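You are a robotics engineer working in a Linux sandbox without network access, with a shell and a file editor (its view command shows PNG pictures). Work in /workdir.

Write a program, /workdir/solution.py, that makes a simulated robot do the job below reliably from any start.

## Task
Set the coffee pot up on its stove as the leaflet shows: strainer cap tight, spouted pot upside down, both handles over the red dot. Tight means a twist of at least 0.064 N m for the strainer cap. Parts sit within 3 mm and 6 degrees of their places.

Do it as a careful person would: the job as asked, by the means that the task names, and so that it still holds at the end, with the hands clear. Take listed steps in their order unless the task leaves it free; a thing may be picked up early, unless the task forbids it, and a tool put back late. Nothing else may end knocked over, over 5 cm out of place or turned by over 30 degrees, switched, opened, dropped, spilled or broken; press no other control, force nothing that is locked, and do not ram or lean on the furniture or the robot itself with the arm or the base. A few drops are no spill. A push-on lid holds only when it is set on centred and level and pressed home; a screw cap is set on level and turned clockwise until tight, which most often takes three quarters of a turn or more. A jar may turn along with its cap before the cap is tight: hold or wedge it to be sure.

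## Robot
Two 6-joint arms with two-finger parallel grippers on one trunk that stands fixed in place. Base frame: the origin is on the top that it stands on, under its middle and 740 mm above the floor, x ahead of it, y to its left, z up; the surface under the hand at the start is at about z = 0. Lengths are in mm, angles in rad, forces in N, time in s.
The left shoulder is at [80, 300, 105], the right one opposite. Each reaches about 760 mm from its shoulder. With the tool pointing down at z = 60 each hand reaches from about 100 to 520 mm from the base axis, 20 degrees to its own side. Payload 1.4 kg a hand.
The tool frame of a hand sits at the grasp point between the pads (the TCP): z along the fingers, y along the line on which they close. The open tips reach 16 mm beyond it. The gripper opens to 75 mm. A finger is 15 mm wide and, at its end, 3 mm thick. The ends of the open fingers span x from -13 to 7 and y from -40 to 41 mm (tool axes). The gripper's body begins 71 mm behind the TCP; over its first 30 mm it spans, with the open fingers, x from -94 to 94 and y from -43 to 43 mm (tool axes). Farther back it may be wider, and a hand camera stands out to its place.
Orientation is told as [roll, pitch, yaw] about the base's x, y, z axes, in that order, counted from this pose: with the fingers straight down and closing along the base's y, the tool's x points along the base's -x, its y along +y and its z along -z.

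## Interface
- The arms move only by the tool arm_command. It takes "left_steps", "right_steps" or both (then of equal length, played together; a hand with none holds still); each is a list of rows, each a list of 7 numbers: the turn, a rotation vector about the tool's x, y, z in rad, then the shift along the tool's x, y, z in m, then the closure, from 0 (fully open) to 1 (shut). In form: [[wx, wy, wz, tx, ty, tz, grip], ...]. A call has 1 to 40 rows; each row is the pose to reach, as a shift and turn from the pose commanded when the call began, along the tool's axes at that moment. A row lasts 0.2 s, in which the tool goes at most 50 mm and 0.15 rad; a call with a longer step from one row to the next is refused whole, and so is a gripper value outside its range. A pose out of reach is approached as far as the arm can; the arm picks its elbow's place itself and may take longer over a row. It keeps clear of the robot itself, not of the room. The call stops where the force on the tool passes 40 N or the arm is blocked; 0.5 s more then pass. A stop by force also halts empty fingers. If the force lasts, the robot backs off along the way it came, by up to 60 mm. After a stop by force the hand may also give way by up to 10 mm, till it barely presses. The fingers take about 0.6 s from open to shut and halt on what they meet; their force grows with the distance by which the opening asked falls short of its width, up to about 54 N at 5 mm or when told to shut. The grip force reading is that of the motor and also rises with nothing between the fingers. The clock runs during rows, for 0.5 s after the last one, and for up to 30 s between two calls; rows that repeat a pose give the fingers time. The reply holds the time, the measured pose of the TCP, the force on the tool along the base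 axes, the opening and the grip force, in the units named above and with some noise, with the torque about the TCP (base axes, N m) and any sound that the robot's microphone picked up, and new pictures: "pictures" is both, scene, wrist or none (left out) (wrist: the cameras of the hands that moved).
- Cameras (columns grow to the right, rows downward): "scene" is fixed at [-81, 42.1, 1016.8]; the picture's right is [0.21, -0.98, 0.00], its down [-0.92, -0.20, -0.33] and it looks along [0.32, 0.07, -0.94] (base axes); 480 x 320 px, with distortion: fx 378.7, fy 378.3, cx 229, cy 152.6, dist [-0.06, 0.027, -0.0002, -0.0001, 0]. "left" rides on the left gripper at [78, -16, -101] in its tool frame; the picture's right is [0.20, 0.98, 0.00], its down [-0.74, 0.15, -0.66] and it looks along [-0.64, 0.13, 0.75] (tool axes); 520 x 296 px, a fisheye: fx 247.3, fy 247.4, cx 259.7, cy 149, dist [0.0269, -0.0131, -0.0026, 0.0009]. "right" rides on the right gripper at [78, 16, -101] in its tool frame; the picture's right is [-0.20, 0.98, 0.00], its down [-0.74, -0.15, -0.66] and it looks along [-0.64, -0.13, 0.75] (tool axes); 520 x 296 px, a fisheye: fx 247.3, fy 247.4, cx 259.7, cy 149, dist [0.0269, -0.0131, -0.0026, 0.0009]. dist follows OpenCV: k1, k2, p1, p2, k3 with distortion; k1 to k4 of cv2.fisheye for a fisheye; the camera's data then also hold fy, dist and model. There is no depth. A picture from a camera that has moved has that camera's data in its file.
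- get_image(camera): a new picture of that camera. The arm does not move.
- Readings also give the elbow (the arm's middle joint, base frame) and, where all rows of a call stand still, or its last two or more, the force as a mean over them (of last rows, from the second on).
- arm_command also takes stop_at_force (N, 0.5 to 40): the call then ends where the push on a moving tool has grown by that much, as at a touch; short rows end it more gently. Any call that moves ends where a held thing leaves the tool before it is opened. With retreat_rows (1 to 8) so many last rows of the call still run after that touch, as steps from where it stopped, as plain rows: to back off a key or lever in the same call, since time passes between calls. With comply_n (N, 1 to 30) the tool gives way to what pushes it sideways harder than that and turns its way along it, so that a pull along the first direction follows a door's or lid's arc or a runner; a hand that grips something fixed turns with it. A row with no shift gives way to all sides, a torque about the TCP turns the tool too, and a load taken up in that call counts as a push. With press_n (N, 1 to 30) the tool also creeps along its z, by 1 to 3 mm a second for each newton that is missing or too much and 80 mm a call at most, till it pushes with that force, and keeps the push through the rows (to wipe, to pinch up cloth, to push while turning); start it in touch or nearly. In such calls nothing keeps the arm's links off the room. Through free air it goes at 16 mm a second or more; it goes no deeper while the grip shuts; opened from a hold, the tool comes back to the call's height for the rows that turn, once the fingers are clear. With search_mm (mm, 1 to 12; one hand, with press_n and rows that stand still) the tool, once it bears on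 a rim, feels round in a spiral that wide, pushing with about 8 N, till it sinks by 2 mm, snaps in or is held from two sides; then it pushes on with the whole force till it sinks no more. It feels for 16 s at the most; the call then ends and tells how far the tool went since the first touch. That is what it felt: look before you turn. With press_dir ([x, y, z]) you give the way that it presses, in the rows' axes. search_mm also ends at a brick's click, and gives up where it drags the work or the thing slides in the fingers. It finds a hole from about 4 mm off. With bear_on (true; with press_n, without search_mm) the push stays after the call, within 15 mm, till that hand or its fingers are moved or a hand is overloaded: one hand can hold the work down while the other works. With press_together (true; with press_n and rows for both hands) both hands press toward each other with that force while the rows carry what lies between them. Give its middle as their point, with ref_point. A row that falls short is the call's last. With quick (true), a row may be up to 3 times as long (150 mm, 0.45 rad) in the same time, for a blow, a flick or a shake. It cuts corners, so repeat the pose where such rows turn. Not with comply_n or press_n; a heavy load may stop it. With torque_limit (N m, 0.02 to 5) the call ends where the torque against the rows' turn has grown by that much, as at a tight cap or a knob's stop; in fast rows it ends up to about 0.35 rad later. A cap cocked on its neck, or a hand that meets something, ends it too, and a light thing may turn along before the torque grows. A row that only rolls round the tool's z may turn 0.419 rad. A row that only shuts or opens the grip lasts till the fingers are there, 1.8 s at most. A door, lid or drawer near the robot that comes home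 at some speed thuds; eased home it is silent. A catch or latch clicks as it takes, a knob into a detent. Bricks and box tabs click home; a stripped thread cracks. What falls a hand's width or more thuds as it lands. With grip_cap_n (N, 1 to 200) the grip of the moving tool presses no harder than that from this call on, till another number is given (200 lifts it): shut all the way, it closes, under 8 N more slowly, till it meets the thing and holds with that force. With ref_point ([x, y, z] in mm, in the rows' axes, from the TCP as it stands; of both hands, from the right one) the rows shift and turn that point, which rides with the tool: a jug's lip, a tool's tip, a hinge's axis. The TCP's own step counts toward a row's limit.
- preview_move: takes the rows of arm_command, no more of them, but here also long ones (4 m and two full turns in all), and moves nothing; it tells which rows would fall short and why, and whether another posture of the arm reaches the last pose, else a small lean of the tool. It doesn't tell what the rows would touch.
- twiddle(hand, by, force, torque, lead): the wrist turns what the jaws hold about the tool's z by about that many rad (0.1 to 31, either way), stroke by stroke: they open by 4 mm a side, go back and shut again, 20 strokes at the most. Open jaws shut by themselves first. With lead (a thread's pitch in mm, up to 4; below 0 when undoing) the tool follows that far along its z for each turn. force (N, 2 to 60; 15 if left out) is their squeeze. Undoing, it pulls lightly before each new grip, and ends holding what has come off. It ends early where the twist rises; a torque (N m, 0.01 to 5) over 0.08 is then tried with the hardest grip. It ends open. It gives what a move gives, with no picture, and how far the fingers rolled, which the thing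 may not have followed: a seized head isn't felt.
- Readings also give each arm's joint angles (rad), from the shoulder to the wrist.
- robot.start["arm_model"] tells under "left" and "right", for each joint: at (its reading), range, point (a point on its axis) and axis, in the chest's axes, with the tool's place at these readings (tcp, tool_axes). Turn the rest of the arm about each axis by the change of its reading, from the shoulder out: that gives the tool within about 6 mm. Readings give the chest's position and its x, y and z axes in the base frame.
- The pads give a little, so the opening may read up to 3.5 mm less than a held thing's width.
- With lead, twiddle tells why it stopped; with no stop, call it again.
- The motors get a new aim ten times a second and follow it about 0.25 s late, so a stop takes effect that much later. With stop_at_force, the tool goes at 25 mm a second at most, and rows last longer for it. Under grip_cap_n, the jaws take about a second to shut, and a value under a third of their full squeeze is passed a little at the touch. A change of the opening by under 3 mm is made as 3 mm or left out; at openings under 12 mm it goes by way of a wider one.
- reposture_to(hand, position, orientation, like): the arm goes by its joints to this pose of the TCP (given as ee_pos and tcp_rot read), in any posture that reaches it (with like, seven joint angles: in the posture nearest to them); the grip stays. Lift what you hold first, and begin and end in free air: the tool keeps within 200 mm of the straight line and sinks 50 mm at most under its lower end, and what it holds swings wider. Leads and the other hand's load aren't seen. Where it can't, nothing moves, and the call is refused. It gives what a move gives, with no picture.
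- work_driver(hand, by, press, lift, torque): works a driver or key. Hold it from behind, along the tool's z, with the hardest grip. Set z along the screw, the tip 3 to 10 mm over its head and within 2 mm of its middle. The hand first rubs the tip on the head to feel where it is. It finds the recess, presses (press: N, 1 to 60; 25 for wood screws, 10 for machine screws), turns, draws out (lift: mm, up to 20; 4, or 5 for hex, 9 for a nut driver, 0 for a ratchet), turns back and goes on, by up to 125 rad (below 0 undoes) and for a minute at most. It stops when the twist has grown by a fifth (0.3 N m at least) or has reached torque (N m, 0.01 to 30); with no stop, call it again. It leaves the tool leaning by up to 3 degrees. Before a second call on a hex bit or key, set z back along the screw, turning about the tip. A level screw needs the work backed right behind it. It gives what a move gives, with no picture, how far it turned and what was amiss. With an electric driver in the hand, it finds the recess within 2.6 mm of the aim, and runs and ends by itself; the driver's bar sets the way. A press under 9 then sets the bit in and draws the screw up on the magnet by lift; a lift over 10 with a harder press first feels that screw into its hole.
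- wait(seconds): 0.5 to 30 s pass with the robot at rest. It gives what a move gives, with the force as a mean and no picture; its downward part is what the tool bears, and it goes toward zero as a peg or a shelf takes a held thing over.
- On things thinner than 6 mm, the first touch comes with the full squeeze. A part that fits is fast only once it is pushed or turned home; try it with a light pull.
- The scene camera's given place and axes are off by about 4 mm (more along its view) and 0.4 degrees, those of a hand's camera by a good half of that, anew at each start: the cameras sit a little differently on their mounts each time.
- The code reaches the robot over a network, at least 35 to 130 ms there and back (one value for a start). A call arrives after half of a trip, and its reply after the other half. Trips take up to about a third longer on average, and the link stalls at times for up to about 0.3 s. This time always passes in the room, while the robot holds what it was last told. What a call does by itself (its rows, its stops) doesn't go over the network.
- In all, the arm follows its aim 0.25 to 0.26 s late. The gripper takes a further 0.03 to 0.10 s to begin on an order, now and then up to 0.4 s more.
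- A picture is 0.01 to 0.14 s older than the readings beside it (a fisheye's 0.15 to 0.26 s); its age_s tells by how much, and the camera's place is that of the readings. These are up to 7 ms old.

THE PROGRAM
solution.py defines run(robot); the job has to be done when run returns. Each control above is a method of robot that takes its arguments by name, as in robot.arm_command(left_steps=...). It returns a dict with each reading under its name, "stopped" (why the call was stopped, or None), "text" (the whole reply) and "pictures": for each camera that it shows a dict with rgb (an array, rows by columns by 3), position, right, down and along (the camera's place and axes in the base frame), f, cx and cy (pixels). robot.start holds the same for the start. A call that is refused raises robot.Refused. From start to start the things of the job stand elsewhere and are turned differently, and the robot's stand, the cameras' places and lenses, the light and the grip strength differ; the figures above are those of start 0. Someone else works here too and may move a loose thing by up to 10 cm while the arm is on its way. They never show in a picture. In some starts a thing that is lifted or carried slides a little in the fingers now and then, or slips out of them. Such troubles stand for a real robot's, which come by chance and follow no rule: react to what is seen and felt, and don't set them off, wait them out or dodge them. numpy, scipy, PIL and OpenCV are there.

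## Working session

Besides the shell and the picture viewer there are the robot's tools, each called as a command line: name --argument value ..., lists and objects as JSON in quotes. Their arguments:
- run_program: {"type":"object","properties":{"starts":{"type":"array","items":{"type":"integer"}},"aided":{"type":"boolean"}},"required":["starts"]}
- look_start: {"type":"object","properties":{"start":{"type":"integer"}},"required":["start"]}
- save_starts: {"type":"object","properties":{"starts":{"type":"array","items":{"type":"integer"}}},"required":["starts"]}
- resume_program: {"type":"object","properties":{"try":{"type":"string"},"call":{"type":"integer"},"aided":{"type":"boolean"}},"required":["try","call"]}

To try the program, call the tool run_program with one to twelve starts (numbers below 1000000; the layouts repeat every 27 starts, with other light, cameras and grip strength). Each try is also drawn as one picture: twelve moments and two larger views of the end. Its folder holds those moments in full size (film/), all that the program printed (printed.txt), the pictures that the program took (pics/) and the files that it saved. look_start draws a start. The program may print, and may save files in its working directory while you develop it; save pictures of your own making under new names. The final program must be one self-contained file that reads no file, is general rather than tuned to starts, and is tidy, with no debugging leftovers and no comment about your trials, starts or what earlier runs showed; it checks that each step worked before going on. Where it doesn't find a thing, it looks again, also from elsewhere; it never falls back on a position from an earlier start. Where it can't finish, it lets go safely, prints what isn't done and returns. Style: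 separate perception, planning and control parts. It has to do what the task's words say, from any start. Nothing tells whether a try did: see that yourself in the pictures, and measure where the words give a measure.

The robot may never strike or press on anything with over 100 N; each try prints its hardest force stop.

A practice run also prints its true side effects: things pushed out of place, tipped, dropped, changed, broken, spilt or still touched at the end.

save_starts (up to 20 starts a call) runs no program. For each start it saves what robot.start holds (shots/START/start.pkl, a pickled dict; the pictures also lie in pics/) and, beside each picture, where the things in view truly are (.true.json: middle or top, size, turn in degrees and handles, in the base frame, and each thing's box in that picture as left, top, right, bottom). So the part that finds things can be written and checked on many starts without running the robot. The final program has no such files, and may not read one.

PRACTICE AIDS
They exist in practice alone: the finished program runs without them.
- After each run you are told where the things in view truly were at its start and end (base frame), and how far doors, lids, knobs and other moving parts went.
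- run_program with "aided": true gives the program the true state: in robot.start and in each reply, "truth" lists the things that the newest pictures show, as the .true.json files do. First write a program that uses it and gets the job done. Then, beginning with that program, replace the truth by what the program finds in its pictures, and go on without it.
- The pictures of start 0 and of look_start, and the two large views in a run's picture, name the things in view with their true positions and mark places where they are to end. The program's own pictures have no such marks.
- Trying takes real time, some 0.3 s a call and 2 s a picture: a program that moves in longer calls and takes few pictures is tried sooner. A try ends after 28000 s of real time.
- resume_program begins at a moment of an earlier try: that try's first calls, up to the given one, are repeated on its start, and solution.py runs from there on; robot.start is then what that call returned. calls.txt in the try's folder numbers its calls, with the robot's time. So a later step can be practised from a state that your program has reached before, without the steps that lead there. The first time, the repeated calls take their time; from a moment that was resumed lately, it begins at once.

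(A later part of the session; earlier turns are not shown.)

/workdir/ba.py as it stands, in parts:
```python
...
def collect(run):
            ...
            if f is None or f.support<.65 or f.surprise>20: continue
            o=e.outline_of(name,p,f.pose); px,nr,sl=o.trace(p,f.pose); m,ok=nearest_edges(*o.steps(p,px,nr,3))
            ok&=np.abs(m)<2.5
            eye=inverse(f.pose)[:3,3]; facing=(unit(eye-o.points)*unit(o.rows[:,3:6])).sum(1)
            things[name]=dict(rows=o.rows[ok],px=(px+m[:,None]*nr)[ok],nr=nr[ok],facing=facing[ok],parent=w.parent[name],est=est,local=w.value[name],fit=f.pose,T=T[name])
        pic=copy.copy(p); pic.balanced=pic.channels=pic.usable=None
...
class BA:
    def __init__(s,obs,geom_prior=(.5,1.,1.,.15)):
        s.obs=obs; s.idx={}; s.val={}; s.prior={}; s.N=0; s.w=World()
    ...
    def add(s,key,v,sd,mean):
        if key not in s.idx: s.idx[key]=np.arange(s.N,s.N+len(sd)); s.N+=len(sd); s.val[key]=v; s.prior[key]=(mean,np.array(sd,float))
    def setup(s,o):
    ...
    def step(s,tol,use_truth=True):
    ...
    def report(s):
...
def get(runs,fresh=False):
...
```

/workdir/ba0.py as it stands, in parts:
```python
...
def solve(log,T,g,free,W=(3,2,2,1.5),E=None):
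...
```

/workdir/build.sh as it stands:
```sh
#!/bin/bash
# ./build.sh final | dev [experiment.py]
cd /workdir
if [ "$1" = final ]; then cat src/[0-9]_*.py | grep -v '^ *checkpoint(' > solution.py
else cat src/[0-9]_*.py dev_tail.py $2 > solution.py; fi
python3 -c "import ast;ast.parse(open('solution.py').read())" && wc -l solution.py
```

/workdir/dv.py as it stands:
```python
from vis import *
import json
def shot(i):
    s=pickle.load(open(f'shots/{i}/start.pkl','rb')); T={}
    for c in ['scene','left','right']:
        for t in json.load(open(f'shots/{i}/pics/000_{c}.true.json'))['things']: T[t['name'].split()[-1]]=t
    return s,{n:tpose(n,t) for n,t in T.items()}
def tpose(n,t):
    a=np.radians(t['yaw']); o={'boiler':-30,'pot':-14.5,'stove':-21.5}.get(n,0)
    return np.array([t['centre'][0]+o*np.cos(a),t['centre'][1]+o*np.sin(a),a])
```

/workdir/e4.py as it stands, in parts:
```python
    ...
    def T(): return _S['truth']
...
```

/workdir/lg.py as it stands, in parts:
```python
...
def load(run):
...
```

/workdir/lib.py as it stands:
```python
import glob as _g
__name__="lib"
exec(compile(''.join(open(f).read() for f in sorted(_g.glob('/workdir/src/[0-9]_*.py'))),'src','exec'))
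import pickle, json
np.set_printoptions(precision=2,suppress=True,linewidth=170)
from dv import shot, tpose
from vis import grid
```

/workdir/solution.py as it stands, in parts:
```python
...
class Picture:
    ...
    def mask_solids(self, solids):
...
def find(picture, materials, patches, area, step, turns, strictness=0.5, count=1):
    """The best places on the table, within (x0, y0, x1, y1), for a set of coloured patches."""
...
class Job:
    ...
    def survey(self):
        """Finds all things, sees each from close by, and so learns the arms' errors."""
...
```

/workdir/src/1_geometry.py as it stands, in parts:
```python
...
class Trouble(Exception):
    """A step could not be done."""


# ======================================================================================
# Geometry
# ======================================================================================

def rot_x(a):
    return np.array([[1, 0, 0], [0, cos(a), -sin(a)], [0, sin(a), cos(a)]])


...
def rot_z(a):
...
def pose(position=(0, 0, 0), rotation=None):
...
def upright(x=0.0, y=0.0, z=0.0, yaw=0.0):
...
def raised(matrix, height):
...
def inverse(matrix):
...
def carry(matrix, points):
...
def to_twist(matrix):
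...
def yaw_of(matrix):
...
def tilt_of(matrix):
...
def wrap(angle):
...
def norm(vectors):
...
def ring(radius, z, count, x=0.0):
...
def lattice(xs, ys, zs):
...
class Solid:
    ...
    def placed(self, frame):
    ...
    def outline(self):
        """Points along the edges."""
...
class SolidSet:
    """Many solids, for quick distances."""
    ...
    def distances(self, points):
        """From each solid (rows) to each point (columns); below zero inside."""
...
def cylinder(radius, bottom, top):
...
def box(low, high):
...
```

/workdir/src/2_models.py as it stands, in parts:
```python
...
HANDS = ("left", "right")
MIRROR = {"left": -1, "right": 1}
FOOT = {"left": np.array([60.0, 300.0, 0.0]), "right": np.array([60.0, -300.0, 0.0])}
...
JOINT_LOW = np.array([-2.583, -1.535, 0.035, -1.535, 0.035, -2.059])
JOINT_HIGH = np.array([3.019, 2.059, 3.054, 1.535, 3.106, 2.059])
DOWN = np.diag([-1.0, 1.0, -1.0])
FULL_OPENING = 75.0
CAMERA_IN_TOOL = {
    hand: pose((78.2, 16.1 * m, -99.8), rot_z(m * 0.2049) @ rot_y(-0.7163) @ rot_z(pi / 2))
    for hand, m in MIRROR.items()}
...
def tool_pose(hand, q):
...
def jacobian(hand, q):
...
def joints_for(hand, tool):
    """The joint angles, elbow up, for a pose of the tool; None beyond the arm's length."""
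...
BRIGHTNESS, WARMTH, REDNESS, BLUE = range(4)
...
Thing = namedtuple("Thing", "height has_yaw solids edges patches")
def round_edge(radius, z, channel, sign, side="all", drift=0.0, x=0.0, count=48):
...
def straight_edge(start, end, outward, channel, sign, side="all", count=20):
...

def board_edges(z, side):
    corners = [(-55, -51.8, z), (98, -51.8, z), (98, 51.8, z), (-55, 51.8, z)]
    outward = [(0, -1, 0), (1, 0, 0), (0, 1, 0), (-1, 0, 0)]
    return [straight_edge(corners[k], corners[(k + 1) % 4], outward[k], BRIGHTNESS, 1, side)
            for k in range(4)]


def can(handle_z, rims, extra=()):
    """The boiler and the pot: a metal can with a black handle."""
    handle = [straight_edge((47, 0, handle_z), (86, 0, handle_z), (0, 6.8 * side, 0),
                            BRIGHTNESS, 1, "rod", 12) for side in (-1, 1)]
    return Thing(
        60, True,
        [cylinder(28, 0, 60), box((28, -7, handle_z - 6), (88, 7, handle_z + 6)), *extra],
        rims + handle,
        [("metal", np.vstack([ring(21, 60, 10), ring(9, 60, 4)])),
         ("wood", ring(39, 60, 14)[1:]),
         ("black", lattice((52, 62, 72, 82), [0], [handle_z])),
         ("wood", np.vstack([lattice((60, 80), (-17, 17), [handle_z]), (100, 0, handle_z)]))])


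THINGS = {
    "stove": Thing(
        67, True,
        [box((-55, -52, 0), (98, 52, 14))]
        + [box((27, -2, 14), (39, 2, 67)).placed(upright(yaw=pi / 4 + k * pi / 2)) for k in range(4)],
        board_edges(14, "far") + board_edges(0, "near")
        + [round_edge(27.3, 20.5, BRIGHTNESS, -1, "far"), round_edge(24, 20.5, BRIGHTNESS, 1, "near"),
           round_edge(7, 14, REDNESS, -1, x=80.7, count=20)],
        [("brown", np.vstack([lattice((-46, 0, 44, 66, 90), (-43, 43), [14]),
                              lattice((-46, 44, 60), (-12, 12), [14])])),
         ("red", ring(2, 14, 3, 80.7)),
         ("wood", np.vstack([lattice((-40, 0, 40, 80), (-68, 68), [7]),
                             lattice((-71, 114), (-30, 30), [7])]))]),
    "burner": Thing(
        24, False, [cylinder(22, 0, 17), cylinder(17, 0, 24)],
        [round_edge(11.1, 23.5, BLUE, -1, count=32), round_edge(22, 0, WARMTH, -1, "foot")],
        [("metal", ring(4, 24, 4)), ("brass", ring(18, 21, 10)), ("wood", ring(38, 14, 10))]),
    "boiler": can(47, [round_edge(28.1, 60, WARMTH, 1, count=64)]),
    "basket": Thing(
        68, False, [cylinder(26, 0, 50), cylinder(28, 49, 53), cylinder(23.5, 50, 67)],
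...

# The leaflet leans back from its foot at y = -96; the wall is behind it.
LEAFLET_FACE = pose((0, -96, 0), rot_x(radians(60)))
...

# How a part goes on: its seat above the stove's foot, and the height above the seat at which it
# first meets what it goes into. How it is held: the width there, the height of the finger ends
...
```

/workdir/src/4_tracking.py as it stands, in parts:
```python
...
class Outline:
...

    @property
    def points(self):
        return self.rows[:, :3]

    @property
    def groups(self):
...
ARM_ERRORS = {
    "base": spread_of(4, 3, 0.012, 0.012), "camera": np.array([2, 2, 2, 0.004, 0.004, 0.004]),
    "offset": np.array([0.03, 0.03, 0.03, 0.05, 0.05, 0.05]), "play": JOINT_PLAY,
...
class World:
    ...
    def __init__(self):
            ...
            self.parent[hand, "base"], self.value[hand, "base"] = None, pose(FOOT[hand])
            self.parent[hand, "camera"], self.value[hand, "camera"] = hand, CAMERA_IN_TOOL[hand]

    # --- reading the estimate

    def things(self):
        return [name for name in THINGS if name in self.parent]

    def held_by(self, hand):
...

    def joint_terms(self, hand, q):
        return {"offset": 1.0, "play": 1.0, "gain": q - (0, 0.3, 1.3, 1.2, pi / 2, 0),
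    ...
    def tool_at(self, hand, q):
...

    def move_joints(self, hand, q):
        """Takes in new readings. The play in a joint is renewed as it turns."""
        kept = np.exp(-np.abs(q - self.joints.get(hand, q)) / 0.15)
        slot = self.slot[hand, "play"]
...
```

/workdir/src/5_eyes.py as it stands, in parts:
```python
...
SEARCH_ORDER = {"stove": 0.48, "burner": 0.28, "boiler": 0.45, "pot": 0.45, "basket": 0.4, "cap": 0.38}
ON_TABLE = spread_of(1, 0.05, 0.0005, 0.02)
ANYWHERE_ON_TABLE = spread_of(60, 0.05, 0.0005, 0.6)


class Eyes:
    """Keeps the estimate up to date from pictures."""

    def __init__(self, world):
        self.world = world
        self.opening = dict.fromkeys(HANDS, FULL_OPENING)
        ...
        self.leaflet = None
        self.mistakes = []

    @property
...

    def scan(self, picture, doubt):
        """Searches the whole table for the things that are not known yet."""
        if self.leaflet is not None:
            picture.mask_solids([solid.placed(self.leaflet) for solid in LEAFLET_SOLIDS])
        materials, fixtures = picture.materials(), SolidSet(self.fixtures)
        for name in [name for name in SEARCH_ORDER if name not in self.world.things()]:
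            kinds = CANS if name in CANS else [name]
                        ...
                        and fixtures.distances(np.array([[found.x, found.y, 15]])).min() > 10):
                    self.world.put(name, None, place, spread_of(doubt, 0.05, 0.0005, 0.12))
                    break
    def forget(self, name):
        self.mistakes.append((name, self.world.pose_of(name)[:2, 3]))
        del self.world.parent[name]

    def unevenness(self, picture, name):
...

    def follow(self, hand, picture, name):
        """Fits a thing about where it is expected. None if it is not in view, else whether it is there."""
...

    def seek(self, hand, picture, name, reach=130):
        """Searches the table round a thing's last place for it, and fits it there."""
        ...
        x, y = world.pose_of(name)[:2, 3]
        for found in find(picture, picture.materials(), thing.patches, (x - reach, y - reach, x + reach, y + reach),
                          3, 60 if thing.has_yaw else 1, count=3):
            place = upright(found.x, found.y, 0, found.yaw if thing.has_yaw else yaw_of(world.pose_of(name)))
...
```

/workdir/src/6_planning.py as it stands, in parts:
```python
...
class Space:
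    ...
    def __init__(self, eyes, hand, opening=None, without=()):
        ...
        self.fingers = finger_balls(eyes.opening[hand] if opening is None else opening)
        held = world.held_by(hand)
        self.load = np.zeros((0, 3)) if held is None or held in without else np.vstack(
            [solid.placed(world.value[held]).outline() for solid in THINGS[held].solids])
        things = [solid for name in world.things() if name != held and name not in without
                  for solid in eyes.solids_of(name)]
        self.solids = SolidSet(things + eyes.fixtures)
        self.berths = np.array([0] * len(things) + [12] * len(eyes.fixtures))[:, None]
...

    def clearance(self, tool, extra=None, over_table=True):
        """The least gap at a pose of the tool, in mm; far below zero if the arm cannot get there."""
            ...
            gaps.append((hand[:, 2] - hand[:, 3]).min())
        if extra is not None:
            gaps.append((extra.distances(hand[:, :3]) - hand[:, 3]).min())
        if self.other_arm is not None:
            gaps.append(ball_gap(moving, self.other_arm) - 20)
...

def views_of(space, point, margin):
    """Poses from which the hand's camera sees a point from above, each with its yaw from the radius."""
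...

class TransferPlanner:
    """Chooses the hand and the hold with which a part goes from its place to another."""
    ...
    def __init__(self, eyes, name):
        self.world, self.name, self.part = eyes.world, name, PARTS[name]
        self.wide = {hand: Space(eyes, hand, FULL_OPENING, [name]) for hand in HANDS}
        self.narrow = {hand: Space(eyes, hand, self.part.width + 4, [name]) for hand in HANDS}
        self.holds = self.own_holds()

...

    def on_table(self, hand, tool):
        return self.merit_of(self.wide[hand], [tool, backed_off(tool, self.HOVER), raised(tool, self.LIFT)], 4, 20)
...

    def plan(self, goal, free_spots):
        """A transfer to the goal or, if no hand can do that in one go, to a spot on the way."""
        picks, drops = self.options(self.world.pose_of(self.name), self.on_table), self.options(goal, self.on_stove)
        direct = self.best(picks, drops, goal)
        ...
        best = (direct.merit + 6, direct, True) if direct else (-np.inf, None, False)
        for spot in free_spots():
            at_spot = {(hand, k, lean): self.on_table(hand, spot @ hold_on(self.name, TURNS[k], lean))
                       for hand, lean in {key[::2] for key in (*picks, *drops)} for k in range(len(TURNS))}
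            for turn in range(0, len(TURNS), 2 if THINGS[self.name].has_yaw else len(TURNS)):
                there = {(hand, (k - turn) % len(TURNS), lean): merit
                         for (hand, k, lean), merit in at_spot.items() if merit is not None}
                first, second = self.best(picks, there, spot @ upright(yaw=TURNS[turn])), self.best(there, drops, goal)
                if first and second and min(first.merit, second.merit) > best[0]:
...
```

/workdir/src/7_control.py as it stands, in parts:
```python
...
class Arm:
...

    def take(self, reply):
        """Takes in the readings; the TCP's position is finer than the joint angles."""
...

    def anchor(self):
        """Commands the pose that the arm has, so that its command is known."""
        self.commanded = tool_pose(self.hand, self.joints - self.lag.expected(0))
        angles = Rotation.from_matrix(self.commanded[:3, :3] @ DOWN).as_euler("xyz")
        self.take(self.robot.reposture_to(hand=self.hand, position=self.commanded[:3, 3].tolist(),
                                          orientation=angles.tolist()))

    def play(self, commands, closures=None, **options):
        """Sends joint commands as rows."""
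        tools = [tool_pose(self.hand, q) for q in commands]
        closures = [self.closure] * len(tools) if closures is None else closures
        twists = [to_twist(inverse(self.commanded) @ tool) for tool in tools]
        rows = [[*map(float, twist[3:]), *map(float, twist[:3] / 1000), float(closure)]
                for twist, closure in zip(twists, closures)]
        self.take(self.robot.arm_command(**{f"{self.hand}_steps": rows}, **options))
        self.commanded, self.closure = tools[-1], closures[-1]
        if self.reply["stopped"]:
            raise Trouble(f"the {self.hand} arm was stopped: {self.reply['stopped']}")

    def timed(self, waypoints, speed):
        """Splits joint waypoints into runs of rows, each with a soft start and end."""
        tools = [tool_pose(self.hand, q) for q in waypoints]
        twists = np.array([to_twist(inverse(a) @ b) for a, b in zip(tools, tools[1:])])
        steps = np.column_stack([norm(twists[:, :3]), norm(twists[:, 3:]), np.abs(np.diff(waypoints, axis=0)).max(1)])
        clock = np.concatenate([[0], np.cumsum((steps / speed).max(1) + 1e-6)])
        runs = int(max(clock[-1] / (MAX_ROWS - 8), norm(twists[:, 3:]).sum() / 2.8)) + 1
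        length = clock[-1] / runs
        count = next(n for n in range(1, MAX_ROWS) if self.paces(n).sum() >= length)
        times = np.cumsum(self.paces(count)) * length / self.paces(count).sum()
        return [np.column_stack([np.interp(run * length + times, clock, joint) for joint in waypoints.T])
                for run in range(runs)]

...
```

```bash
cd /workdir && sed -i '/^__name__="lib"/d' lib.py && python3 - <<'E'
s=open('ba.py').read()
s=s.replace("o=e.outline_of(name,p,f.pose); px,nr","o=e.outline_of(name,p,f.pose)\n            if len(o.rows)<8: continue\n            px,nr")
s=s.replace("            ok&=np.abs(m)<2.5\n","            ok&=np.abs(m)<2.5\n            if ok.sum()<8: continue\n")
open('ba.py','w').write(s)
E
time python3 ba.py 10 f
```

```text
3.255 nan nan nan nan nan nan 
stove    0 far   n  345 mad nan  r nan z nan drift nan px nan [nan nan nan nan]
stove    1 far   n  157 mad nan  r nan z nan drift nan px nan [nan nan nan nan]
stove    2 far   n  303 mad nan  r nan z nan drift nan px nan [nan nan nan nan]
stove    3 far   n  278 mad nan  r nan z nan drift nan px nan [nan nan nan nan]
stove    4 near  n    9 mad nan  r nan z nan drift nan px nan [nan nan nan nan]
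stove    5 near  n   14 mad nan  r nan z nan drift nan px nan [nan nan nan nan]
stove    6 near  n   52 mad nan  r nan z nan drift nan px nan [nan nan nan nan]
stove    7 near  n  150 mad nan  r nan z nan drift nan px nan [nan nan nan nan]
stove    8 far   n  388 mad nan  r nan z nan drift nan px nan [nan nan nan nan]
stove    9 near  n  508 mad nan  r nan z nan drift nan px nan [nan nan nan nan]
stove   10 all   n  175 mad nan  r nan z nan drift nan px nan [nan nan nan nan]
burner   0 all   n  475 mad nan  r nan z nan drift nan px nan [nan nan nan nan]
burner   1 foot  n  190 mad nan  r nan z nan drift nan px nan [nan nan nan nan]
boiler   0 all   n 1532 mad nan  r nan z nan drift nan px nan [nan nan nan nan]
boiler   1 rod   n  169 mad nan  r nan z nan drift nan px nan [nan nan nan nan]
boiler   2 rod   n  122 mad nan  r nan z nan drift nan px nan [nan nan nan nan]
basket   0 all   n  953 mad nan  r nan z nan drift nan px nan [nan nan nan nan]
basket   1 near  n  615 mad nan  r nan z nan drift nan px nan [nan nan nan nan]
basket   2 near  n  602 mad nan  r nan z nan drift nan px nan [nan nan nan nan]
basket   3 foot  n   67 mad nan  r nan z nan drift nan px nan [nan nan nan nan]
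cap      0 all   n  256 mad nan  r nan z nan drift nan px nan [nan nan nan nan]
cap      2 close n   24 mad nan  r nan z nan drift nan px nan [nan nan nan nan]
cap      3 close n   62 mad nan  r nan z nan drift nan px nan [nan nan nan nan]
pot      0 all   n  977 mad nan  r nan z nan drift nan px nan [nan nan nan nan]
pot      1 foot  n   69 mad nan  r nan z nan drift nan px nan [nan nan nan nan]
pot      2 rod   n  121 mad nan  r nan z nan drift nan px nan [nan nan nan nan]
pot      3 rod   n  114 mad nan  r nan z nan drift nan px nan [nan nan nan nan]
play sd mrad [nan nan nan nan nan nan]
(10, 'left', 'base') [nan nan nan  0.  0.  0.]
(10, 'left', 'camera') [nan nan nan  0.  0.  0.]
(10, 'left', 'offset') [nan nan nan nan nan nan]
(10, 'left', 'gain') [nan nan nan nan nan nan]
(10, 'left', 'sag') [nan nan nan nan nan nan]
(10, 'right', 'base') [nan nan nan  0.  0.  0.]
(10, 'right', 'camera') [nan nan nan  0.  0.  0.]
(10, 'right', 'offset') [nan nan nan nan nan nan]
(10, 'right', 'gain') [nan nan nan nan nan nan]
(10, 'right', 'sag') [nan nan nan nan nan nan]
held burner 10 [nan nan nan] [nan nan nan]
held boiler 8 [nan nan nan] [nan nan nan]
held basket 11 [nan nan nan] [nan nan nan]
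held pot 9 [nan nan nan] [nan nan nan]/workdir/ba.py:72: RuntimeWarning: divide by zero encountered in divide
  v=s.val[key]; d=to_twist(inverse(mean)@v) if v.ndim==2 else v-mean; i=s.idx[key]; H[i,i]+=1/sd**2; b[i]-=d/sd**2
/workdir/ba.py:72: RuntimeWarning: invalid value encountered in divide
  v=s.val[key]; d=to_twist(inverse(mean)@v) if v.ndim==2 else v-mean; i=s.idx[key]; H[i,i]+=1/sd**2; b[i]-=d/sd**2
/workdir/ba.py:93: RuntimeWarning: invalid value encountered in divide
  d=np.sqrt(np.diag(H)); s.H=H; x=spl.spsolve(sp.csc_matrix(H/d/d[:,None]),b/d)/d
/workdir/ba.py:93: MatrixRankWarning: Matrix is exactly singular
  d=np.sqrt(np.diag(H)); s.H=H; x=spl.spsolve(sp.csc_matrix(H/d/d[:,None]),b/d)/d

real	0m5.296s
user	0m8.587s
sys	0m0.196s
```

```bash
cd /workdir && sed -i 's/s.prior\[key\]=(mean,np.array(sd,float))/s.prior[key]=(mean,np.array(sd,float)+1e-6)/' ba.py && export OMP_NUM_THREADS=1 OPENBLAS_NUM_THREADS=1 && time python3 ba.py 10
```

```text
3.255 0.243 0.181 0.178 0.172 0.169 0.167 
stove    0 far   n  345 mad 0.20  r 69.94 z 13.48 drift 0.00 px 0.01 [ 0.722 -0.521  0.     0.006]
stove    1 far   n  157 mad 0.11  r 47.25 z 14.19 drift 0.00 px 0.02 [0.385 0.193 0.    0.016]
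stove    2 far   n  303 mad 0.17  r 69.45 z 14.14 drift -0.00 px 0.04 [ 0.236  0.142 -0.     0.037]
stove    3 far   n  278 mad 0.12  r 47.17 z 13.79 drift -0.00 px -0.09 [ 0.301 -0.207 -0.    -0.086]
stove    4 near  n    9 mad 0.31  r 69.30 z -0.11 drift 0.00 px 0.01 [ 0.081 -0.105  0.     0.005]
stove    5 near  n   14 mad 0.16  r 46.52 z 1.03 drift -0.00 px -0.04 [-0.345  1.027 -0.    -0.038]
stove    6 near  n   52 mad 0.19  r 69.01 z 0.87 drift -0.00 px -0.01 [-0.201  0.872 -0.    -0.011]
stove    7 near  n  150 mad 0.17  r 46.48 z 1.81 drift -0.00 px 0.05 [-0.384  1.809 -0.     0.048]
stove    8 far   n  388 mad 0.11  r 27.21 z 21.44 drift -0.00 px 0.14 [-0.095  0.945 -0.     0.136]
stove    9 near  n  508 mad 0.14  r 23.96 z 21.40 drift -0.00 px -0.17 [-0.04   0.898 -0.    -0.168]
stove   10 all   n  175 mad 0.12  r 7.05 z 14.67 drift -0.87 px 0.01 [ 0.052  0.672 -0.872  0.009]
burner   0 all   n  475 mad 0.18  r 10.91 z 24.29 drift 0.26 px 0.15 [-0.193  0.785  0.265  0.15 ]
burner   1 foot  n  190 mad 0.17  r 21.83 z 0.68 drift -0.00 px -0.01 [-0.168  0.685 -0.    -0.014]
boiler   0 all   n 1532 mad 0.16  r 27.87 z 59.27 drift -0.82 px -0.02 [-0.225 -0.731 -0.823 -0.023]
boiler   1 rod   n  169 mad 0.13  r 16.57 z 43.29 drift -0.00 px -0.12 [ 0.074 -3.712 -0.    -0.12 ]
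boiler   2 rod   n  122 mad 0.09  r 16.24 z 44.42 drift 0.00 px -0.03 [-0.265 -2.582  0.    -0.032]
basket   0 all   n  953 mad 0.18  r 20.70 z 68.07 drift 0.23 px 0.41 [-0.6    1.575  0.226  0.411]
basket   1 near  n  615 mad 0.18  r 27.99 z 52.64 drift -0.00 px 0.23 [-0.305  2.144 -0.     0.232]
basket   2 near  n  602 mad 0.39  r 24.20 z 58.52 drift 0.00 px 0.39 [-0.398  2.02   0.     0.389]
basket   3 foot  n   67 mad 0.24  r 25.37 z 0.43 drift 0.00 px -0.03 [-0.629 -0.068  0.    -0.034]
cap      0 all   n  256 mad 0.29  r 25.02 z 11.83 drift 3.41 px 0.26 [-0.279 -0.266  3.413  0.256]
cap      2 close n   24 mad 0.06  r 3.66 z 11.99 drift 0.36 px -0.01 [-0.339 -0.707  0.362 -0.009]
cap      3 close n   62 mad 0.08  r 11.88 z 11.97 drift 0.32 px -0.05 [-0.419 -0.73   0.316 -0.045]
pot      0 all   n  977 mad 0.16  r 27.61 z 59.70 drift 1.76 px 0.43 [-0.486  0.901  1.765  0.434]
pot      1 foot  n   69 mad 0.24  r 27.71 z -1.25 drift 0.00 px -0.01 [-0.291 -1.254  0.    -0.012]
pot      2 rod   n  121 mad 0.17  r 16.39 z 16.31 drift 0.00 px 0.02 [-0.112 -1.686  0.     0.023]
pot      3 rod   n  114 mad 0.21  r 16.42 z 15.95 drift -0.00 px -0.02 [-0.079 -2.048 -0.    -0.02 ]
play sd mrad [0.852 0.607 0.602 1.425 1.613 1.086]
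(10, 'left', 'base') [ -6.4  -0.1   0.7  -1.  -20.6  -0.4]
(10, 'left', 'camera') [ 0.8 -2.4 -0.   2.5  3.   2.2]
(10, 'left', 'offset') [  2.4  10.9 -11.9 -37.2  -1.7 -31.5]
(10, 'left', 'gain') [-1.3 -0.4  1.4 -2.5 -0.8  1.5]
(10, 'left', 'sag') [ 0.   0.8  1.9  2.9  4.3 -0. ]
(10, 'right', 'base') [-20.9  -3.6  -0.3  -7.  -15.7  -0.8]
(10, 'right', 'camera') [ 1.1  0.2  1.3 -2.2  1.2  0.3]
(10, 'right', 'offset') [ -4.7  -3.7  -0.5 -96.3 -26.1  -6.6]
(10, 'right', 'gain') [ 4.3  0.1  1.3 -1.4  0.6 -0.1]
(10, 'right', 'sag') [ 0.   0.7  0.4  5.2 -1.5 -0.1]
held burner 10 [ 0.039  0.056 -0.062] [0.222 0.346 0.147]
held boiler 8 [-0.174 -0.07   0.069] [0.231 0.213 0.192]
held basket 11 [-0.225  0.105  0.005] [0.309 0.214 0.222]
held pot 9 [-0.082 -0.057  0.157] [0.195 0.136 0.099]
real	0m1.846s
user	0m1.790s
sys	0m0.052s
```

```bash
cd /workdir && cat > t_arm.py <<'E'
from ba import *
ARM_ERRORS['base'][:]=(20,20,10,.03,.03,.03)
B=BA(get([int(a) for a in sys.argv[1:]]))
for tol in (30,10,3,1,.5,.4,.4): print(B.step(tol).round(3),end=' ')
print(); B.report()
done=set()
for o in B.obs:
    if (o['run'],o['hand']) in done: continue
    done.add((o['run'],o['hand'])); B.setup(o); h=o['hand']; B.w.value[h,'play']=np.zeros(6); m=-MIRROR[h]; print(o['run'],h)
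    for p in [(395,295,120),(300,300,60),(300,200,60),(300,0,60),(200,100,60),(200,400,60),(450,300,30)]:
        t=stance((p[0],m*p[1],p[2]),0,0); q=joints_for(h,t); T=B.w.tool_at(h,q); print('  ',p,(T[:3,3]-t[:3,3]).round(1),np.degrees(cv2.Rodrigues(T[:3,:3]@t[:3,:3].T)[0].ravel()).round(1))
E
python3 t_arm.py 10 | tail -34
```

```text
pot      1 foot  n   69 mad 0.24  r 27.71 z -1.26 drift 0.00 px -0.01 [-0.291 -1.258  0.    -0.012]
pot      2 rod   n  121 mad 0.17  r 16.39 z 16.31 drift 0.00 px 0.03 [-0.114 -1.692  0.     0.026]
pot      3 rod   n  114 mad 0.21  r 16.42 z 15.95 drift -0.00 px -0.02 [-0.077 -2.048 -0.    -0.019]
play sd mrad [0.824 0.606 0.609 1.517 1.462 1.085]
(10, 'left', 'base') [ -6.4  -0.1   0.8  -1.2 -20.8  -1.5]
(10, 'left', 'camera') [ 0.8 -2.4  0.   2.7  3.   2.2]
(10, 'left', 'offset') [  1.5  11.6 -12.  -37.4  -1.7 -31.8]
(10, 'left', 'gain') [-1.6 -0.5  1.4 -2.4 -0.9  1.4]
(10, 'left', 'sag') [ 0.   0.7  1.9  3.   4.5 -0. ]
(10, 'right', 'base') [-23.1  -4.4  -1.2  -9.1 -13.   -3.8]
(10, 'right', 'camera') [ 1.3  0.5  0.8 -1.   2.4  1.1]
(10, 'right', 'offset') [ -3.8   1.4  -9.2 -94.6 -24.5  -9.7]
(10, 'right', 'gain') [ 3.1 -0.   0.8 -1.2  0.3  0.3]
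(10, 'right', 'sag') [ 0.   0.2  0.6  6.6 -0.5  0.1]
held burner 10 [ 0.049  0.054 -0.062] [0.214 0.35  0.143]
held boiler 8 [-0.175 -0.072  0.069] [0.23  0.215 0.192]
held basket 11 [-0.221  0.103  0.008] [0.309 0.214 0.221]
held pot 9 [-0.075 -0.056  0.156] [0.194 0.13  0.098]
10 left
   (395, 295, 120) [1.1 0.  1.2] [-0.1 -2.5 -2. ]
   (300, 300, 60) [1.2 0.4 1.2] [-0.1 -2.5 -2. ]
   (300, 200, 60) [ 0.4 -2.4  1.1] [-0.6 -2.4 -1.9]
   (300, 0, 60) [-2.2 -5.6 -1. ] [-1.  -2.  -1.9]
   (200, 100, 60) [-2.2 -5.5 -0.1] [-1.1 -2.1 -1.9]
   (200, 400, 60) [0.6 4.7 0.4] [ 0.5 -2.5 -2.1]
   (450, 300, 30) [ 1.4 -0.1  1. ] [-0.1 -2.4 -2. ]
10 right
   (395, 295, 120) [-0.  -2.1  0.6] [ 0.9 -6.4  0.2]
   (300, 300, 60) [ 0.9 -2.3 -0.3] [ 0.8 -6.4  0.2]
   (300, 200, 60) [-1.2  6.  -0.7] [ 2.6 -5.6  0.3]
   (300, 0, 60) [-8.4 14.9 -1.7] [ 4.5 -3.6  0.4]
   (200, 100, 60) [-9.2 15.7 -1.5] [ 4.5 -3.5  0.4]
   (200, 400, 60) [ -1.3 -14.   -0.3] [-2.  -6.3  0.1]
   (450, 300, 30) [ 1.1 -3.7  1. ] [ 0.8 -6.4  0.2]
```

```bash
cd /workdir && sed -i 's/geom_prior=(.5,1.,1.,.15)/geom_prior=(.5,1.5,1.5,.0)/' ba.py && python3 - <<'E'
p='src/2_models.py'; s=open(p).read()
a=s.index('def board_edges'); b=s.index('# The leaflet leans')
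s=s[:a]+'''def board_edges(z, side):
    corners = [(-55.1, -52, z), (98.2, -52, z), (98.2, 52, z), (-55.1, 52, z)]
    outward = [(0, -1, 0), (1, 0, 0), (0, 1, 0), (-1, 0, 0)]
    return [straight_edge(corners[k], corners[(k + 1) % 4], outward[k], BRIGHTNESS, 1, side)
            for k in range(4)]


def can(handle_z, rims, extra=()):
    """The boiler and the pot: a metal can with a black handle."""
    handle = [straight_edge((47, 0, handle_z), (86, 0, handle_z), (0, 6.7 * side, 0),
                            BRIGHTNESS, 1, "rod", 12) for side in (-1, 1)]
    return Thing(
        60, True,
        [cylinder(28, 0, 60), box((28, -7, handle_z - 6), (88, 7, handle_z + 6)), *extra],
        rims + handle,
        [("metal", np.vstack([ring(21, 60, 10), ring(9, 60, 4)])),
         ("wood", ring(39, 60, 14)[1:]),
         ("black", lattice((52, 62, 72, 82), [0], [handle_z])),
         ("wood", np.vstack([lattice((60, 80), (-17, 17), [handle_z]), (100, 0, handle_z)]))])


THINGS = {
    "stove": Thing(
        67, True,
        [box((-55, -52, 0), (98, 52, 14))]
        + [box((27, -2, 14), (39, 2, 67)).placed(upright(yaw=pi / 4 + k * pi / 2)) for k in range(4)],
        board_edges(14, "far") + board_edges(1.5, "near")
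        + [round_edge(27.3, 21.4, BRIGHTNESS, -1, "far"), round_edge(23.85, 21.4, BRIGHTNESS, 1, "near"),
           round_edge(7, 14.5, REDNESS, -1, x=80.7, count=20)],
        [("brown", np.vstack([lattice((-46, 0, 44, 66, 90), (-43, 43), [14]),
                              lattice((-46, 44, 60), (-12, 12), [14])])),
         ("red", ring(2, 14, 3, 80.7)),
         ("wood", np.vstack([lattice((-40, 0, 40, 80), (-68, 68), [7]),
                             lattice((-71, 114), (-30, 30), [7])]))]),
    "burner": Thing(
        24, False, [cylinder(22, 0, 17), cylinder(17, 0, 24)],
        [round_edge(11.0, 24.3, BLUE, -1, count=32), round_edge(21.85, 0.6, WARMTH, -1, "foot")],
        [("metal", ring(4, 24, 4)), ("brass", ring(18, 21, 10)), ("wood", ring(38, 14, 10))]),
    "boiler": can(44, [round_edge(27.9, 59.3, WARMTH, 1, drift=-0.8, count=64)]),
    "basket": Thing(
        68, False, [cylinder(26, 0, 50), cylinder(28, 49, 53), cylinder(23.5, 50, 68)],
        [round_edge(20.95, 68, BRIGHTNESS, 1, drift=0.2), round_edge(28.15, 52.6, WARMTH, 1, "near"),
         round_edge(24.45, 58.5, BRIGHTNESS, 0, "near"), round_edge(25.4, 0.4, WARMTH, -1, "foot")],
        [("brown", np.vstack([ring(14, 66, 8), ring(5, 66, 3)])), ("thin metal", ring(24.5, 64, 12)),
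         ("wood", ring(43, 58, 12))]),
    "cap": Thing(
        13, False, [cylinder(25.4, 0, 12.5)],
        [round_edge(25.2, 11.8, WARMTH, 1, drift=2.5, count=64), round_edge(25.4, 0, WARMTH, -1, "foot"),
         round_edge(3.7, 12.3, BRIGHTNESS, 0, "close", count=12),
         round_edge(11.9, 12.3, BRIGHTNESS, 0, "close", count=32)],
        [("bright metal", ring(21, 13, 10)), ("metal", ring(10, 13, 6)), ("wood", ring(33, 12, 12))]),
    "pot": can(16, [round_edge(27.85, 59.7, WARMTH, 1, drift=1.7, count=64),
                    round_edge(27.7, -1, WARMTH, -1, "foot")],
               [box((-59, -5, 14), (-28, 5, 56))]),
}

'''+s[b:]
a=s.index('# How a part goes on')
s=s[:a]+'''# How a part goes on: what carries it, its seat above that thing's foot, its play there, and the
# height above the seat at which it first meets that thing. How it is held: its width, the height of
# the finger ends above its foot, how far behind them its axis passes, and the best lean of the hand.
Part = namedtuple("Part", "base seat play entry width tip_height depth lean")
PARTS = {
    "burner": Part("stove", 16, 1.2, 51, 44, 11, 5, 0.38),
    "boiler": Part("stove", 56, 1.2, 11, 56, 32, 10, 0.1),
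    "basket": Part("boiler", 10, 0.5, 50, 48, 57, 5, 0.1),
    "cap": Part("basket", 64.2, 0.3, 4, 51, 3.5, 5, 0.0),
    "pot": Part("basket", 53, 0.8, 18, 56, 30, 10, 0.1),
}
THREAD_PITCH, THREAD_LENGTH = 3.0, 6.0


'''
open(p,'w').write(s)

p='src/4_tracking.py'; s=open(p).read()
s=s.replace('"base": spread_of(4, 3, 0.012, 0.012)','"base": spread_of(15, 6, 0.015, 0.012)')
s=s.replace('''            self.parent[hand, "camera"], self.value[hand, "camera"] = hand, CAMERA_IN_TOOL[hand]
''','''            self.parent[hand, "camera"], self.value[hand, "camera"] = hand, CAMERA_IN_TOOL[hand]
        for hand in HANDS:
            # Straight ahead of its foot an arm reads its position within a few millimetres.
            ahead = pose(FOOT[hand] + (300, 0, 90), DOWN)
            self.joints[hand] = joints_for(hand, ahead)
            self.correct(hand, None, ahead, np.diag([1, 1, 1, 0, 0, 0]) / 3 ** 2)
''')
s=s.replace('''    def joint_terms(self''','''    def with_riders(self, name):
        """A thing and all that it carries."""
        return [name] + [rider for other in self.things() if self.parent[other] == name
                         for rider in self.with_riders(other)]

    def joint_terms(self''')
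s=s.replace('''    def move_joints(self''','''    def rest(self, name, height, play):
        """Takes in that a part stands level on its parent, at a height and about on its axis."""
        seated = upright(z=height, yaw=yaw_of(self.value[name]))
        self.correct(name, self.parent[name], seated, np.diag(spread_of(play, 0.25, 0.003, np.inf) ** -2))

    def move_joints(self''')
s=s.replace("q - self.joints.get(hand, q)","q - self.joints[hand]")
open(p,'w').write(s)
E
python3 - <<'E'
import sys; sys.path.insert(0,'/workdir')
p='/workdir/src/5_eyes.py'; s=open(p).read()
s=s.replace('''ON_TABLE = spread_of(1, 0.05, 0.0005, 0.02)
ANYWHERE_ON_TABLE = spread_of(60, 0.05, 0.0005, 0.6)
''','''ANYWHERE_ON_TABLE = spread_of(60, 0.05, 0.0005, 0.6)
SLIPPED = spread_of(3, 4, 0.1, 0.12)


def on_table(across, yaw):
    """The doubt about a thing that stands on the table."""
    return spread_of(across, 0.05, 0.0005, yaw)
''').replace("ANYWHERE_ON_TABLE = spread_of(60, 0.05, 0.0005, 0.6)\n","").replace("ANYWHERE_ON_TABLE","on_table(60, 0.6)").replace("spread_of(doubt, 0.05, 0.0005, 0.12)","on_table(doubt, 0.12)")
s=s.replace('''        self.mistakes = []
''','''        self.confirmed = set()
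        self.mistakes = []
''')
s=s.replace('''        if self.leaflet is not None:
            picture.mask_solids([solid.placed(self.leaflet) for solid in LEAFLET_SOLIDS])
        materials, fixtures = picture.materials(), SolidSet(self.fixtures)
''','''        materials, fixtures = self.materials_in(picture), SolidSet(self.fixtures)
''')
s=s.replace('''    def scan(self, picture''','''    def materials_in(self, picture):
        """The materials in a picture, but for those that are printed on the leaflet."""
        usable = picture.usable.copy()
        if self.leaflet is not None:
            picture.mask_solids([solid.placed(self.leaflet) for solid in LEAFLET_SOLIDS])
        materials, picture.usable = picture.materials(), usable
        return materials

    def scan(self, picture''')
s=s.replace('''        self.mistakes.append((name, self.world.pose_of(name)[:2, 3]))
        del self.world.parent[name]
''','''        """Gives up a thing's place. A find that was never confirmed is not taken again."""
        if name not in self.confirmed:
            self.mistakes.append((name, self.world.pose_of(name)[:2, 3]))
        for lost in self.world.with_riders(name):
            self.confirmed.discard(lost)
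            del self.world.parent[lost]
''')
a=s.index('    def follow(self'); b=s.index('    def seek(self')
s=s[:a]+'''    def observe(self, hand, picture, wanted):
        """Fits what a hand's picture shows, and searches for the wanted things. Returns those found."""
        world, seen = self.world, set()
        for name in dict.fromkeys([*wanted, *(name for name in THINGS if name in self.confirmed)]):
            is_loose = world.parent[name] is None
            is_sure = np.trace(world.doubt(name, (hand, "camera"))[:3, :3]) < 8 ** 2
            is_seen = (is_sure or not is_loose) and self.follow(hand, picture, name)
            if not is_seen and name in wanted:
                is_seen = self.seek(hand, picture, name) if is_loose else self.follow(hand, picture, name, SLIPPED)
            if is_seen:
                seen.add(name)
        return seen

    def follow(self, hand, picture, name, shift=np.zeros(6)):
        """Fits a thing about where it is expected, allowing for a shift. Tells whether it is there."""
        world, camera = self.world, (hand, "camera")
        picture.pose = world.pose_of(camera)
        fit = self.fit(name, picture, world.relative(name, camera)[0], world.doubt(name, camera) + np.diag(shift ** 2))
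        if fit is None or fit.support < (0.7 if shift.any() else 0.5) or fit.surprise > 30:
            return False
        world.loosen(name, shift)
        world.correct(name, camera, fit.pose, fit.information, fit.pull)
        return True

'''+s[b:]
s=s.replace("find(picture, picture.materials(), thing.patches, (x - reach, y - reach, x + reach, y + reach),\n                          3,","find(picture, self.materials_in(picture), thing.patches,\n                          (x - reach, y - reach, x + reach, y + reach), 3,")
open(p,'w').write(s)

p='/workdir/src/6_planning.py'; s=open(p).read()
s=s.replace('''        held = world.held_by(hand)
        self.load = np.zeros((0, 3)) if held is None or held in without else np.vstack(
            [solid.placed(world.value[held]).outline() for solid in THINGS[held].solids])
        things = [solid for name in world.things() if name != held and name not in without
                  for solid in eyes.solids_of(name)]
''','''        held = [name for name in world.with_riders(hand)[1:] if name not in without]
        self.load = np.vstack([np.zeros((0, 3))] + [solid.placed(world.relative(name, hand)[0]).outline()
                                                    for name in held for solid in THINGS[name].solids])
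        things = [solid for name in world.things() if name not in (*held, *without)
                  for solid in eyes.solids_of(name)]
''')
s=s.replace('''        self.wide = {hand: Space(eyes, hand, FULL_OPENING, [name]) for hand in HANDS}
        self.narrow = {hand: Space(eyes, hand, self.part.width + 4, [name]) for hand in HANDS}
''','''        self.eyes, self.moving = eyes, eyes.world.with_riders(name)
        self.wide = {hand: Space(eyes, hand, FULL_OPENING, self.moving) for hand in HANDS}
        self.narrow = {hand: Space(eyes, hand, self.part.width + 4, self.moving) for hand in HANDS}
''')
s=s.replace("def on_table(self, hand, tool)","def in_the_open(self, hand, tool)").replace("self.on_table","self.in_the_open")
s=s.replace("def plan(self, goal, free_spots):","def plan(self, goal):").replace("for spot in free_spots():","for spot in free_spots(self.eyes, self.name)[:14]:")
s=s.replace('''class TransferPlanner:''','''def free_spots(eyes, name):
    """Places on the table with room for a part, those between the arms first."""
    others = set(eyes.world.things()) - set(eyes.world.with_riders(name))
    solids = SolidSet([solid for other in others for solid in eyes.solids_of(other)] + eyes.fixtures)
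    spots = lattice(range(140, 361, 20), range(-380, 381, 20), [10])
    room = solids.distances(spots).min(0)
    chosen = []
    for k in np.argsort(norm(spots - (240, 0, 10)) - 3 * np.minimum(room, 110)):
        if room[k] > 55 and all(norm(spots[k] - spot) > 70 for spot in chosen):
            chosen.append(spots[k])
    return [upright(x, y) for x, y, _ in chosen]


def level(place):
    return upright(*place[:3, 3], yaw_of(place))


class TransferPlanner:''')
s=s.replace("self.options(self.world.pose_of(self.name), self.in_the_open), self.options(goal, self.on_stove)","self.options(level(self.world.pose_of(self.name)), self.in_the_open)\n        drops = self.options(goal, self.on_stove)").replace("picks, drops = self.options(level","picks = self.options(level")
s=s.replace('''            for turn in range(0, len(TURNS), 2 if THINGS[self.name].has_yaw else len(TURNS)):
''','''            for turn in range(0, len(TURNS), 2 if THINGS[self.name].has_yaw else len(TURNS)):
                if not self.has_room(spot @ upright(yaw=TURNS[turn])):
                    continue
''')
s=s.replace('''    def plan(self, goal):''','''    def has_room(self, place):
        points = np.vstack([solid.placed(place).outline() for solid in THINGS[self.name].solids])
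        return self.wide[HANDS[0]].solids.distances(points).min() > 18

    def plan(self, goal):''')
s=s.rstrip('\n')+'''


# A clockwise stroke round the cap: the hand, its lean, and the yaws of the hold from first to last.
Stroke = namedtuple("Stroke", "merit hand lean yaws")


def plan_stroke(eyes, preferred):
    """The longest and most upright stroke that a hand can make, with a liking for one of them."""
    place = pose(eyes.world.pose_of("cap")[:3, 3])
    strokes = []
    for hand, lean in itertools.product(HANDS, LEANS[1:]):
        space = Space(eyes, hand, FULL_OPENING, ["cap"])
        is_free = [space.joints(tool, 0.17) is not None and min(space.clearance(tool), space.clearance(raised(tool, 25))) > 7
                   for tool in (place @ hold_on("cap", yaw, lean) for yaw in TURNS)]
        for first in range(len(TURNS)):
            count = next((n for n in range(17) if not is_free[first - n]), 17)
            yaws = TURNS[first] - TURNS[:count]
            if count > 2:
                off_middle = abs(space.joints(place @ hold_on("cap", yaws.mean(), lean))[5])
                strokes.append(Stroke(count - 12 * lean - off_middle + 4 * (hand == preferred), hand, lean, yaws))
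    if not strokes:
        raise Trouble("no hand can turn the cap")
    return max(strokes, key=lambda stroke: stroke.merit)


'''
open(p,'w').write(s)
E
python3 - <<'E'
p='/workdir/src/7_control.py'; s=open(p).read()
a=s.index('    def anchor(self):'); b=s.index('    def timed(self')
s=s[:a]+'''    def anchor(self):
        """Commands the pose that the arm has, so that its command is known."""
        self.commanded = tool_pose(self.hand, self.resting_command)
        angles = Rotation.from_matrix(self.commanded[:3, :3] @ DOWN).as_euler("xyz")
        try:
            self.take(self.robot.reposture_to(hand=self.hand, position=self.commanded[:3, 3].tolist(),
                                              orientation=angles.tolist()))
        except self.robot.Refused:
            self.lag.loosen(0.01)

    def play(self, commands, closures=None, **options):
        """Sends joint commands as rows."""
        if self.commanded is None:
            self.anchor()
        tools = [tool_pose(self.hand, q) for q in commands]
        closures = [self.closure] * len(tools) if closures is None else closures
        twists = [to_twist(inverse(self.commanded) @ tool) for tool in tools]
        rows = [[*map(float, twist[3:]), *map(float, twist[:3] / 1000), float(closure)]
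                for twist, closure in zip(twists, closures)]
        try:
            reply = self.robot.arm_command(**{f"{self.hand}_steps": rows}, **options)
        except self.robot.Refused as refusal:
            self.commanded = None
            raise Trouble(f"a move of the {self.hand} arm was refused: {refusal}") from refusal
        self.take(reply)
        self.commanded, self.closure = tools[-1], closures[-1]
        if reply["stopped"]:
            self.commanded = None
            raise Trouble(f"the {self.hand} arm was stopped: {reply['stopped']}")

'''+s[b:]
a=s.index('    def follow(self')
s=s[:a]+'''    def waypoints(self, tools):
        joints = [self.world.joints_at(self.hand, tool) for tool in tools]
        if any(q is None or (q < JOINT_LOW).any() or (q > JOINT_HIGH).any() for q in joints):
            raise Trouble(f"a pose is out of the {self.hand} arm's reach")
        return np.array(joints)

    def leading(self, start, run):
        """Commands that lead each joint by its lag, and the way in which each joint turns last."""
        commands, ways, turning_point = [], np.zeros(6), start
        for q in run:
            has_moved = (np.abs(q - turning_point) > 0.0004) | ((q - turning_point) * ways > 0)
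            ways = np.where(has_moved, np.sign(q - turning_point), ways)
            turning_point = np.where(has_moved, q, turning_point)
            commands.append(q - self.lag.expected(ways))
        return commands, ways

    def follow(self, tools, speed, is_free=True, look=False):
        """Goes through true poses of the tool; at the end the joints slacken."""
        runs = self.timed(np.vstack([self.joints, self.waypoints(tools)]), speed)
        for run in runs:
            start = self.joints
            commands, ways = self.leading(start, run)
            self.play(commands + [commands[-1], commands[-1], run[-1] - self.lag.expected(0)],
                      **({"pictures": "wrist"} if look and run is runs[-1] else {}))
            if is_free:
                self.lag.loosen(min(0.0004 + 0.004 * norm(run[-1] - start), 0.003), 0.0004)
                self.lag.learn(ways, self.joints - commands[-1])

    def go(self, tool, speed=GENTLE, **options):
        self.follow(straight_line(self.tool, tool), speed, **options)

    def press_along(self, tools, push):
        """Follows poses while pressing straight down with a force, which stays on.

        The soft joints turn an offset of their commands into that force. Returns the clockwise
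        twist that the hand then exerts, with the friction of its joints, in N m.
        """
        run = self.waypoints(tools)
        commands = [command - push * jacobian(self.hand, q)[2] / 1000 / JOINT_STIFFNESS
                    for command, q in zip(self.leading(run[0], run)[0], run)]
        self.play(self.ramp_to(commands[0]) + commands[1:] + commands[-1:] * 3)
        return self.reply[f"{self.hand}_wrist_torque"][2]

    def ramp_to(self, command):
        if self.commanded is None:
            self.anchor()
        start = joints_for(self.hand, self.commanded)
        return list(np.linspace(start, command, int(np.abs(command - start).max() / 0.025) + 2)[1:])

    def relax(self):
        """Takes a push off."""
        self.play(self.ramp_to(self.resting_command))

    def set_opening(self, opening, rows=3, **options):
        closures = np.linspace(self.closure, 1 - np.clip(opening / FULL_OPENING, 0, 1), rows + 1)[1:].tolist()
        self.play([self.resting_command] * (rows + 2), closures + closures[-1:] * 2, **options)
        self.lag.loosen(0.002)

    def picture(self):
        """The hand's newest picture."""
        pictures = self.reply.get("pictures") or self.robot.get_image(camera=self.hand)["pictures"]
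        self.reply = {}
        return self.eyes.prepare(self.hand, pictures[self.hand])


class Crew:
    """Both arms, and what is known of the table."""

    def __init__(self, robot):
        self.robot = robot
        self.world = World()
        self.eyes = Eyes(self.world)
        self.arms = {hand: Arm(robot, self.eyes, hand) for hand in HANDS}
        self.last_picture = None

    def space(self, hand):
        return Space(self.eyes, hand).mind_other_arm(self.eyes)

    def hands_by_distance(self, name):
        return sorted(HANDS, key=lambda hand: norm(self.world.pose_of(name)[:3, 3] - FOOT[hand]))

    def travel(self, hand, tool, margin=ROUTE_MARGIN, look=False):
        arm = self.arms[hand]
        speed = CARRYING if self.world.held_by(hand) else BRISK
        arm.follow(self.space(hand).route(arm.tool, tool, margin), speed, look=look)

    def park(self, hand, swing=0.5):
        """Draws an arm up and back, out of the other one's way."""
        tool = parking_place(self.space(hand), swing)
        if norm(to_twist(inverse(self.arms[hand].tool) @ tool)) > 30:
            self.travel(hand, tool, 25)

    def look(self, hand, *wanted):
        """Takes in a picture of a hand's camera. Returns the things that were found in it."""
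        self.last_picture = self.arms[hand].picture()
        return self.eyes.observe(hand, self.last_picture, wanted)

    def view(self, hand, name, turn=0.0, margin=25):
        """Goes to look at a thing from close by. Tells whether it was found; None if out of reach."""
        self.park(other_hand(hand))
        point = carry(self.world.pose_of(name), (0, 0, THINGS[name].height / 2))
        tool = best_view(self.space(hand), point, margin, turn)
        if tool is None:
            return None
        self.travel(hand, tool, margin, look=True)
        return name in self.look(hand, name)


'''
s=s.replace('''    def take(self, reply):''','''    @property
    def resting_command(self):
        return self.joints - self.lag.expected(0)

    def take(self, reply):''')
open(p,'w').write(s)
p='/workdir/src/6_planning.py'; s=open(p).read()
s=s.replace('''def views_of(space''','''def parking_place(space, swing):
    poses = [from_polar(space.hand, (-MIRROR[space.hand] * turn, radius, 235, 0, 0.35, 0))
             for turn in swing + np.array([0, -0.4, 0.4, -0.8, -1.2]) for radius in (215, 185)]
    return max(poses, key=lambda tool: min(space.clearance(tool), 40))


def lookouts(hand):
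    """High poses from which the hand's camera, all in all, sees the table on its side."""
    return [from_polar(hand, (MIRROR[hand] * swing, radius, 190, MIRROR[hand] * yaw, 0.2, 0))
            for swing, radius, yaw in ((0.9, 230, 0.9), (1.3, 200, 1.2), (0.8, 230, 0), (0.1, 260, 0.4),
                                       (0.1, 260, -0.8), (-0.8, 230, -0.8), (0.5, 300, 1.7))]


def views_of(space''')
open(p,'w').write(s)
E
cat > src/8_job.py <<'E'
# ======================================================================================
# The job: finding everything
# ======================================================================================

class Survey:
    """Finds the things and sees each from close by, which also shows the arms' errors."""

    def __init__(self, crew):
        self.crew, self.eyes, self.world = crew, crew.eyes, crew.world
        self.mottle = {}
        self.calibrated = set()

    def scan_scene(self, pictures=None):
        pictures = pictures or self.crew.robot.get_image(camera="scene")["pictures"]
        picture = self.eyes.prepare("scene", pictures["scene"])
        if self.eyes.leaflet is None:
            self.eyes.find_leaflet(picture)
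        self.eyes.scan(picture, 8)

    def searches(self):
        """Searches from one place after another, and pauses after each."""
        for swing in (0.5, 1.2):
            for hand in HANDS:
                self.crew.park(hand, swing)
            self.scan_scene()
            yield
            self.scan_scene()
            yield
        for hand in HANDS:
            for tool in lookouts(hand):
                self.crew.park(other_hand(hand))
                if self.crew.space(hand).clearance(tool) > 25:
                    self.crew.travel(hand, tool, 25, look=True)
                    self.crew.look(hand)
                    self.eyes.scan(self.crew.last_picture, 15)
                    yield

    def calibrate(self, hand):
        """Looks at the stove from several sides."""
        if hand not in self.calibrated and "stove" in self.eyes.confirmed:
            self.calibrated.add(hand)
            for turn in (0, 1.2, -1.2):
                self.crew.view(hand, "stove", turn, 35)

    def confirm(self, name):
        """Sees a find from close by, or gives it up."""
        for hand, turn in itertools.product(self.crew.hands_by_distance(name), (0, 1.0)):
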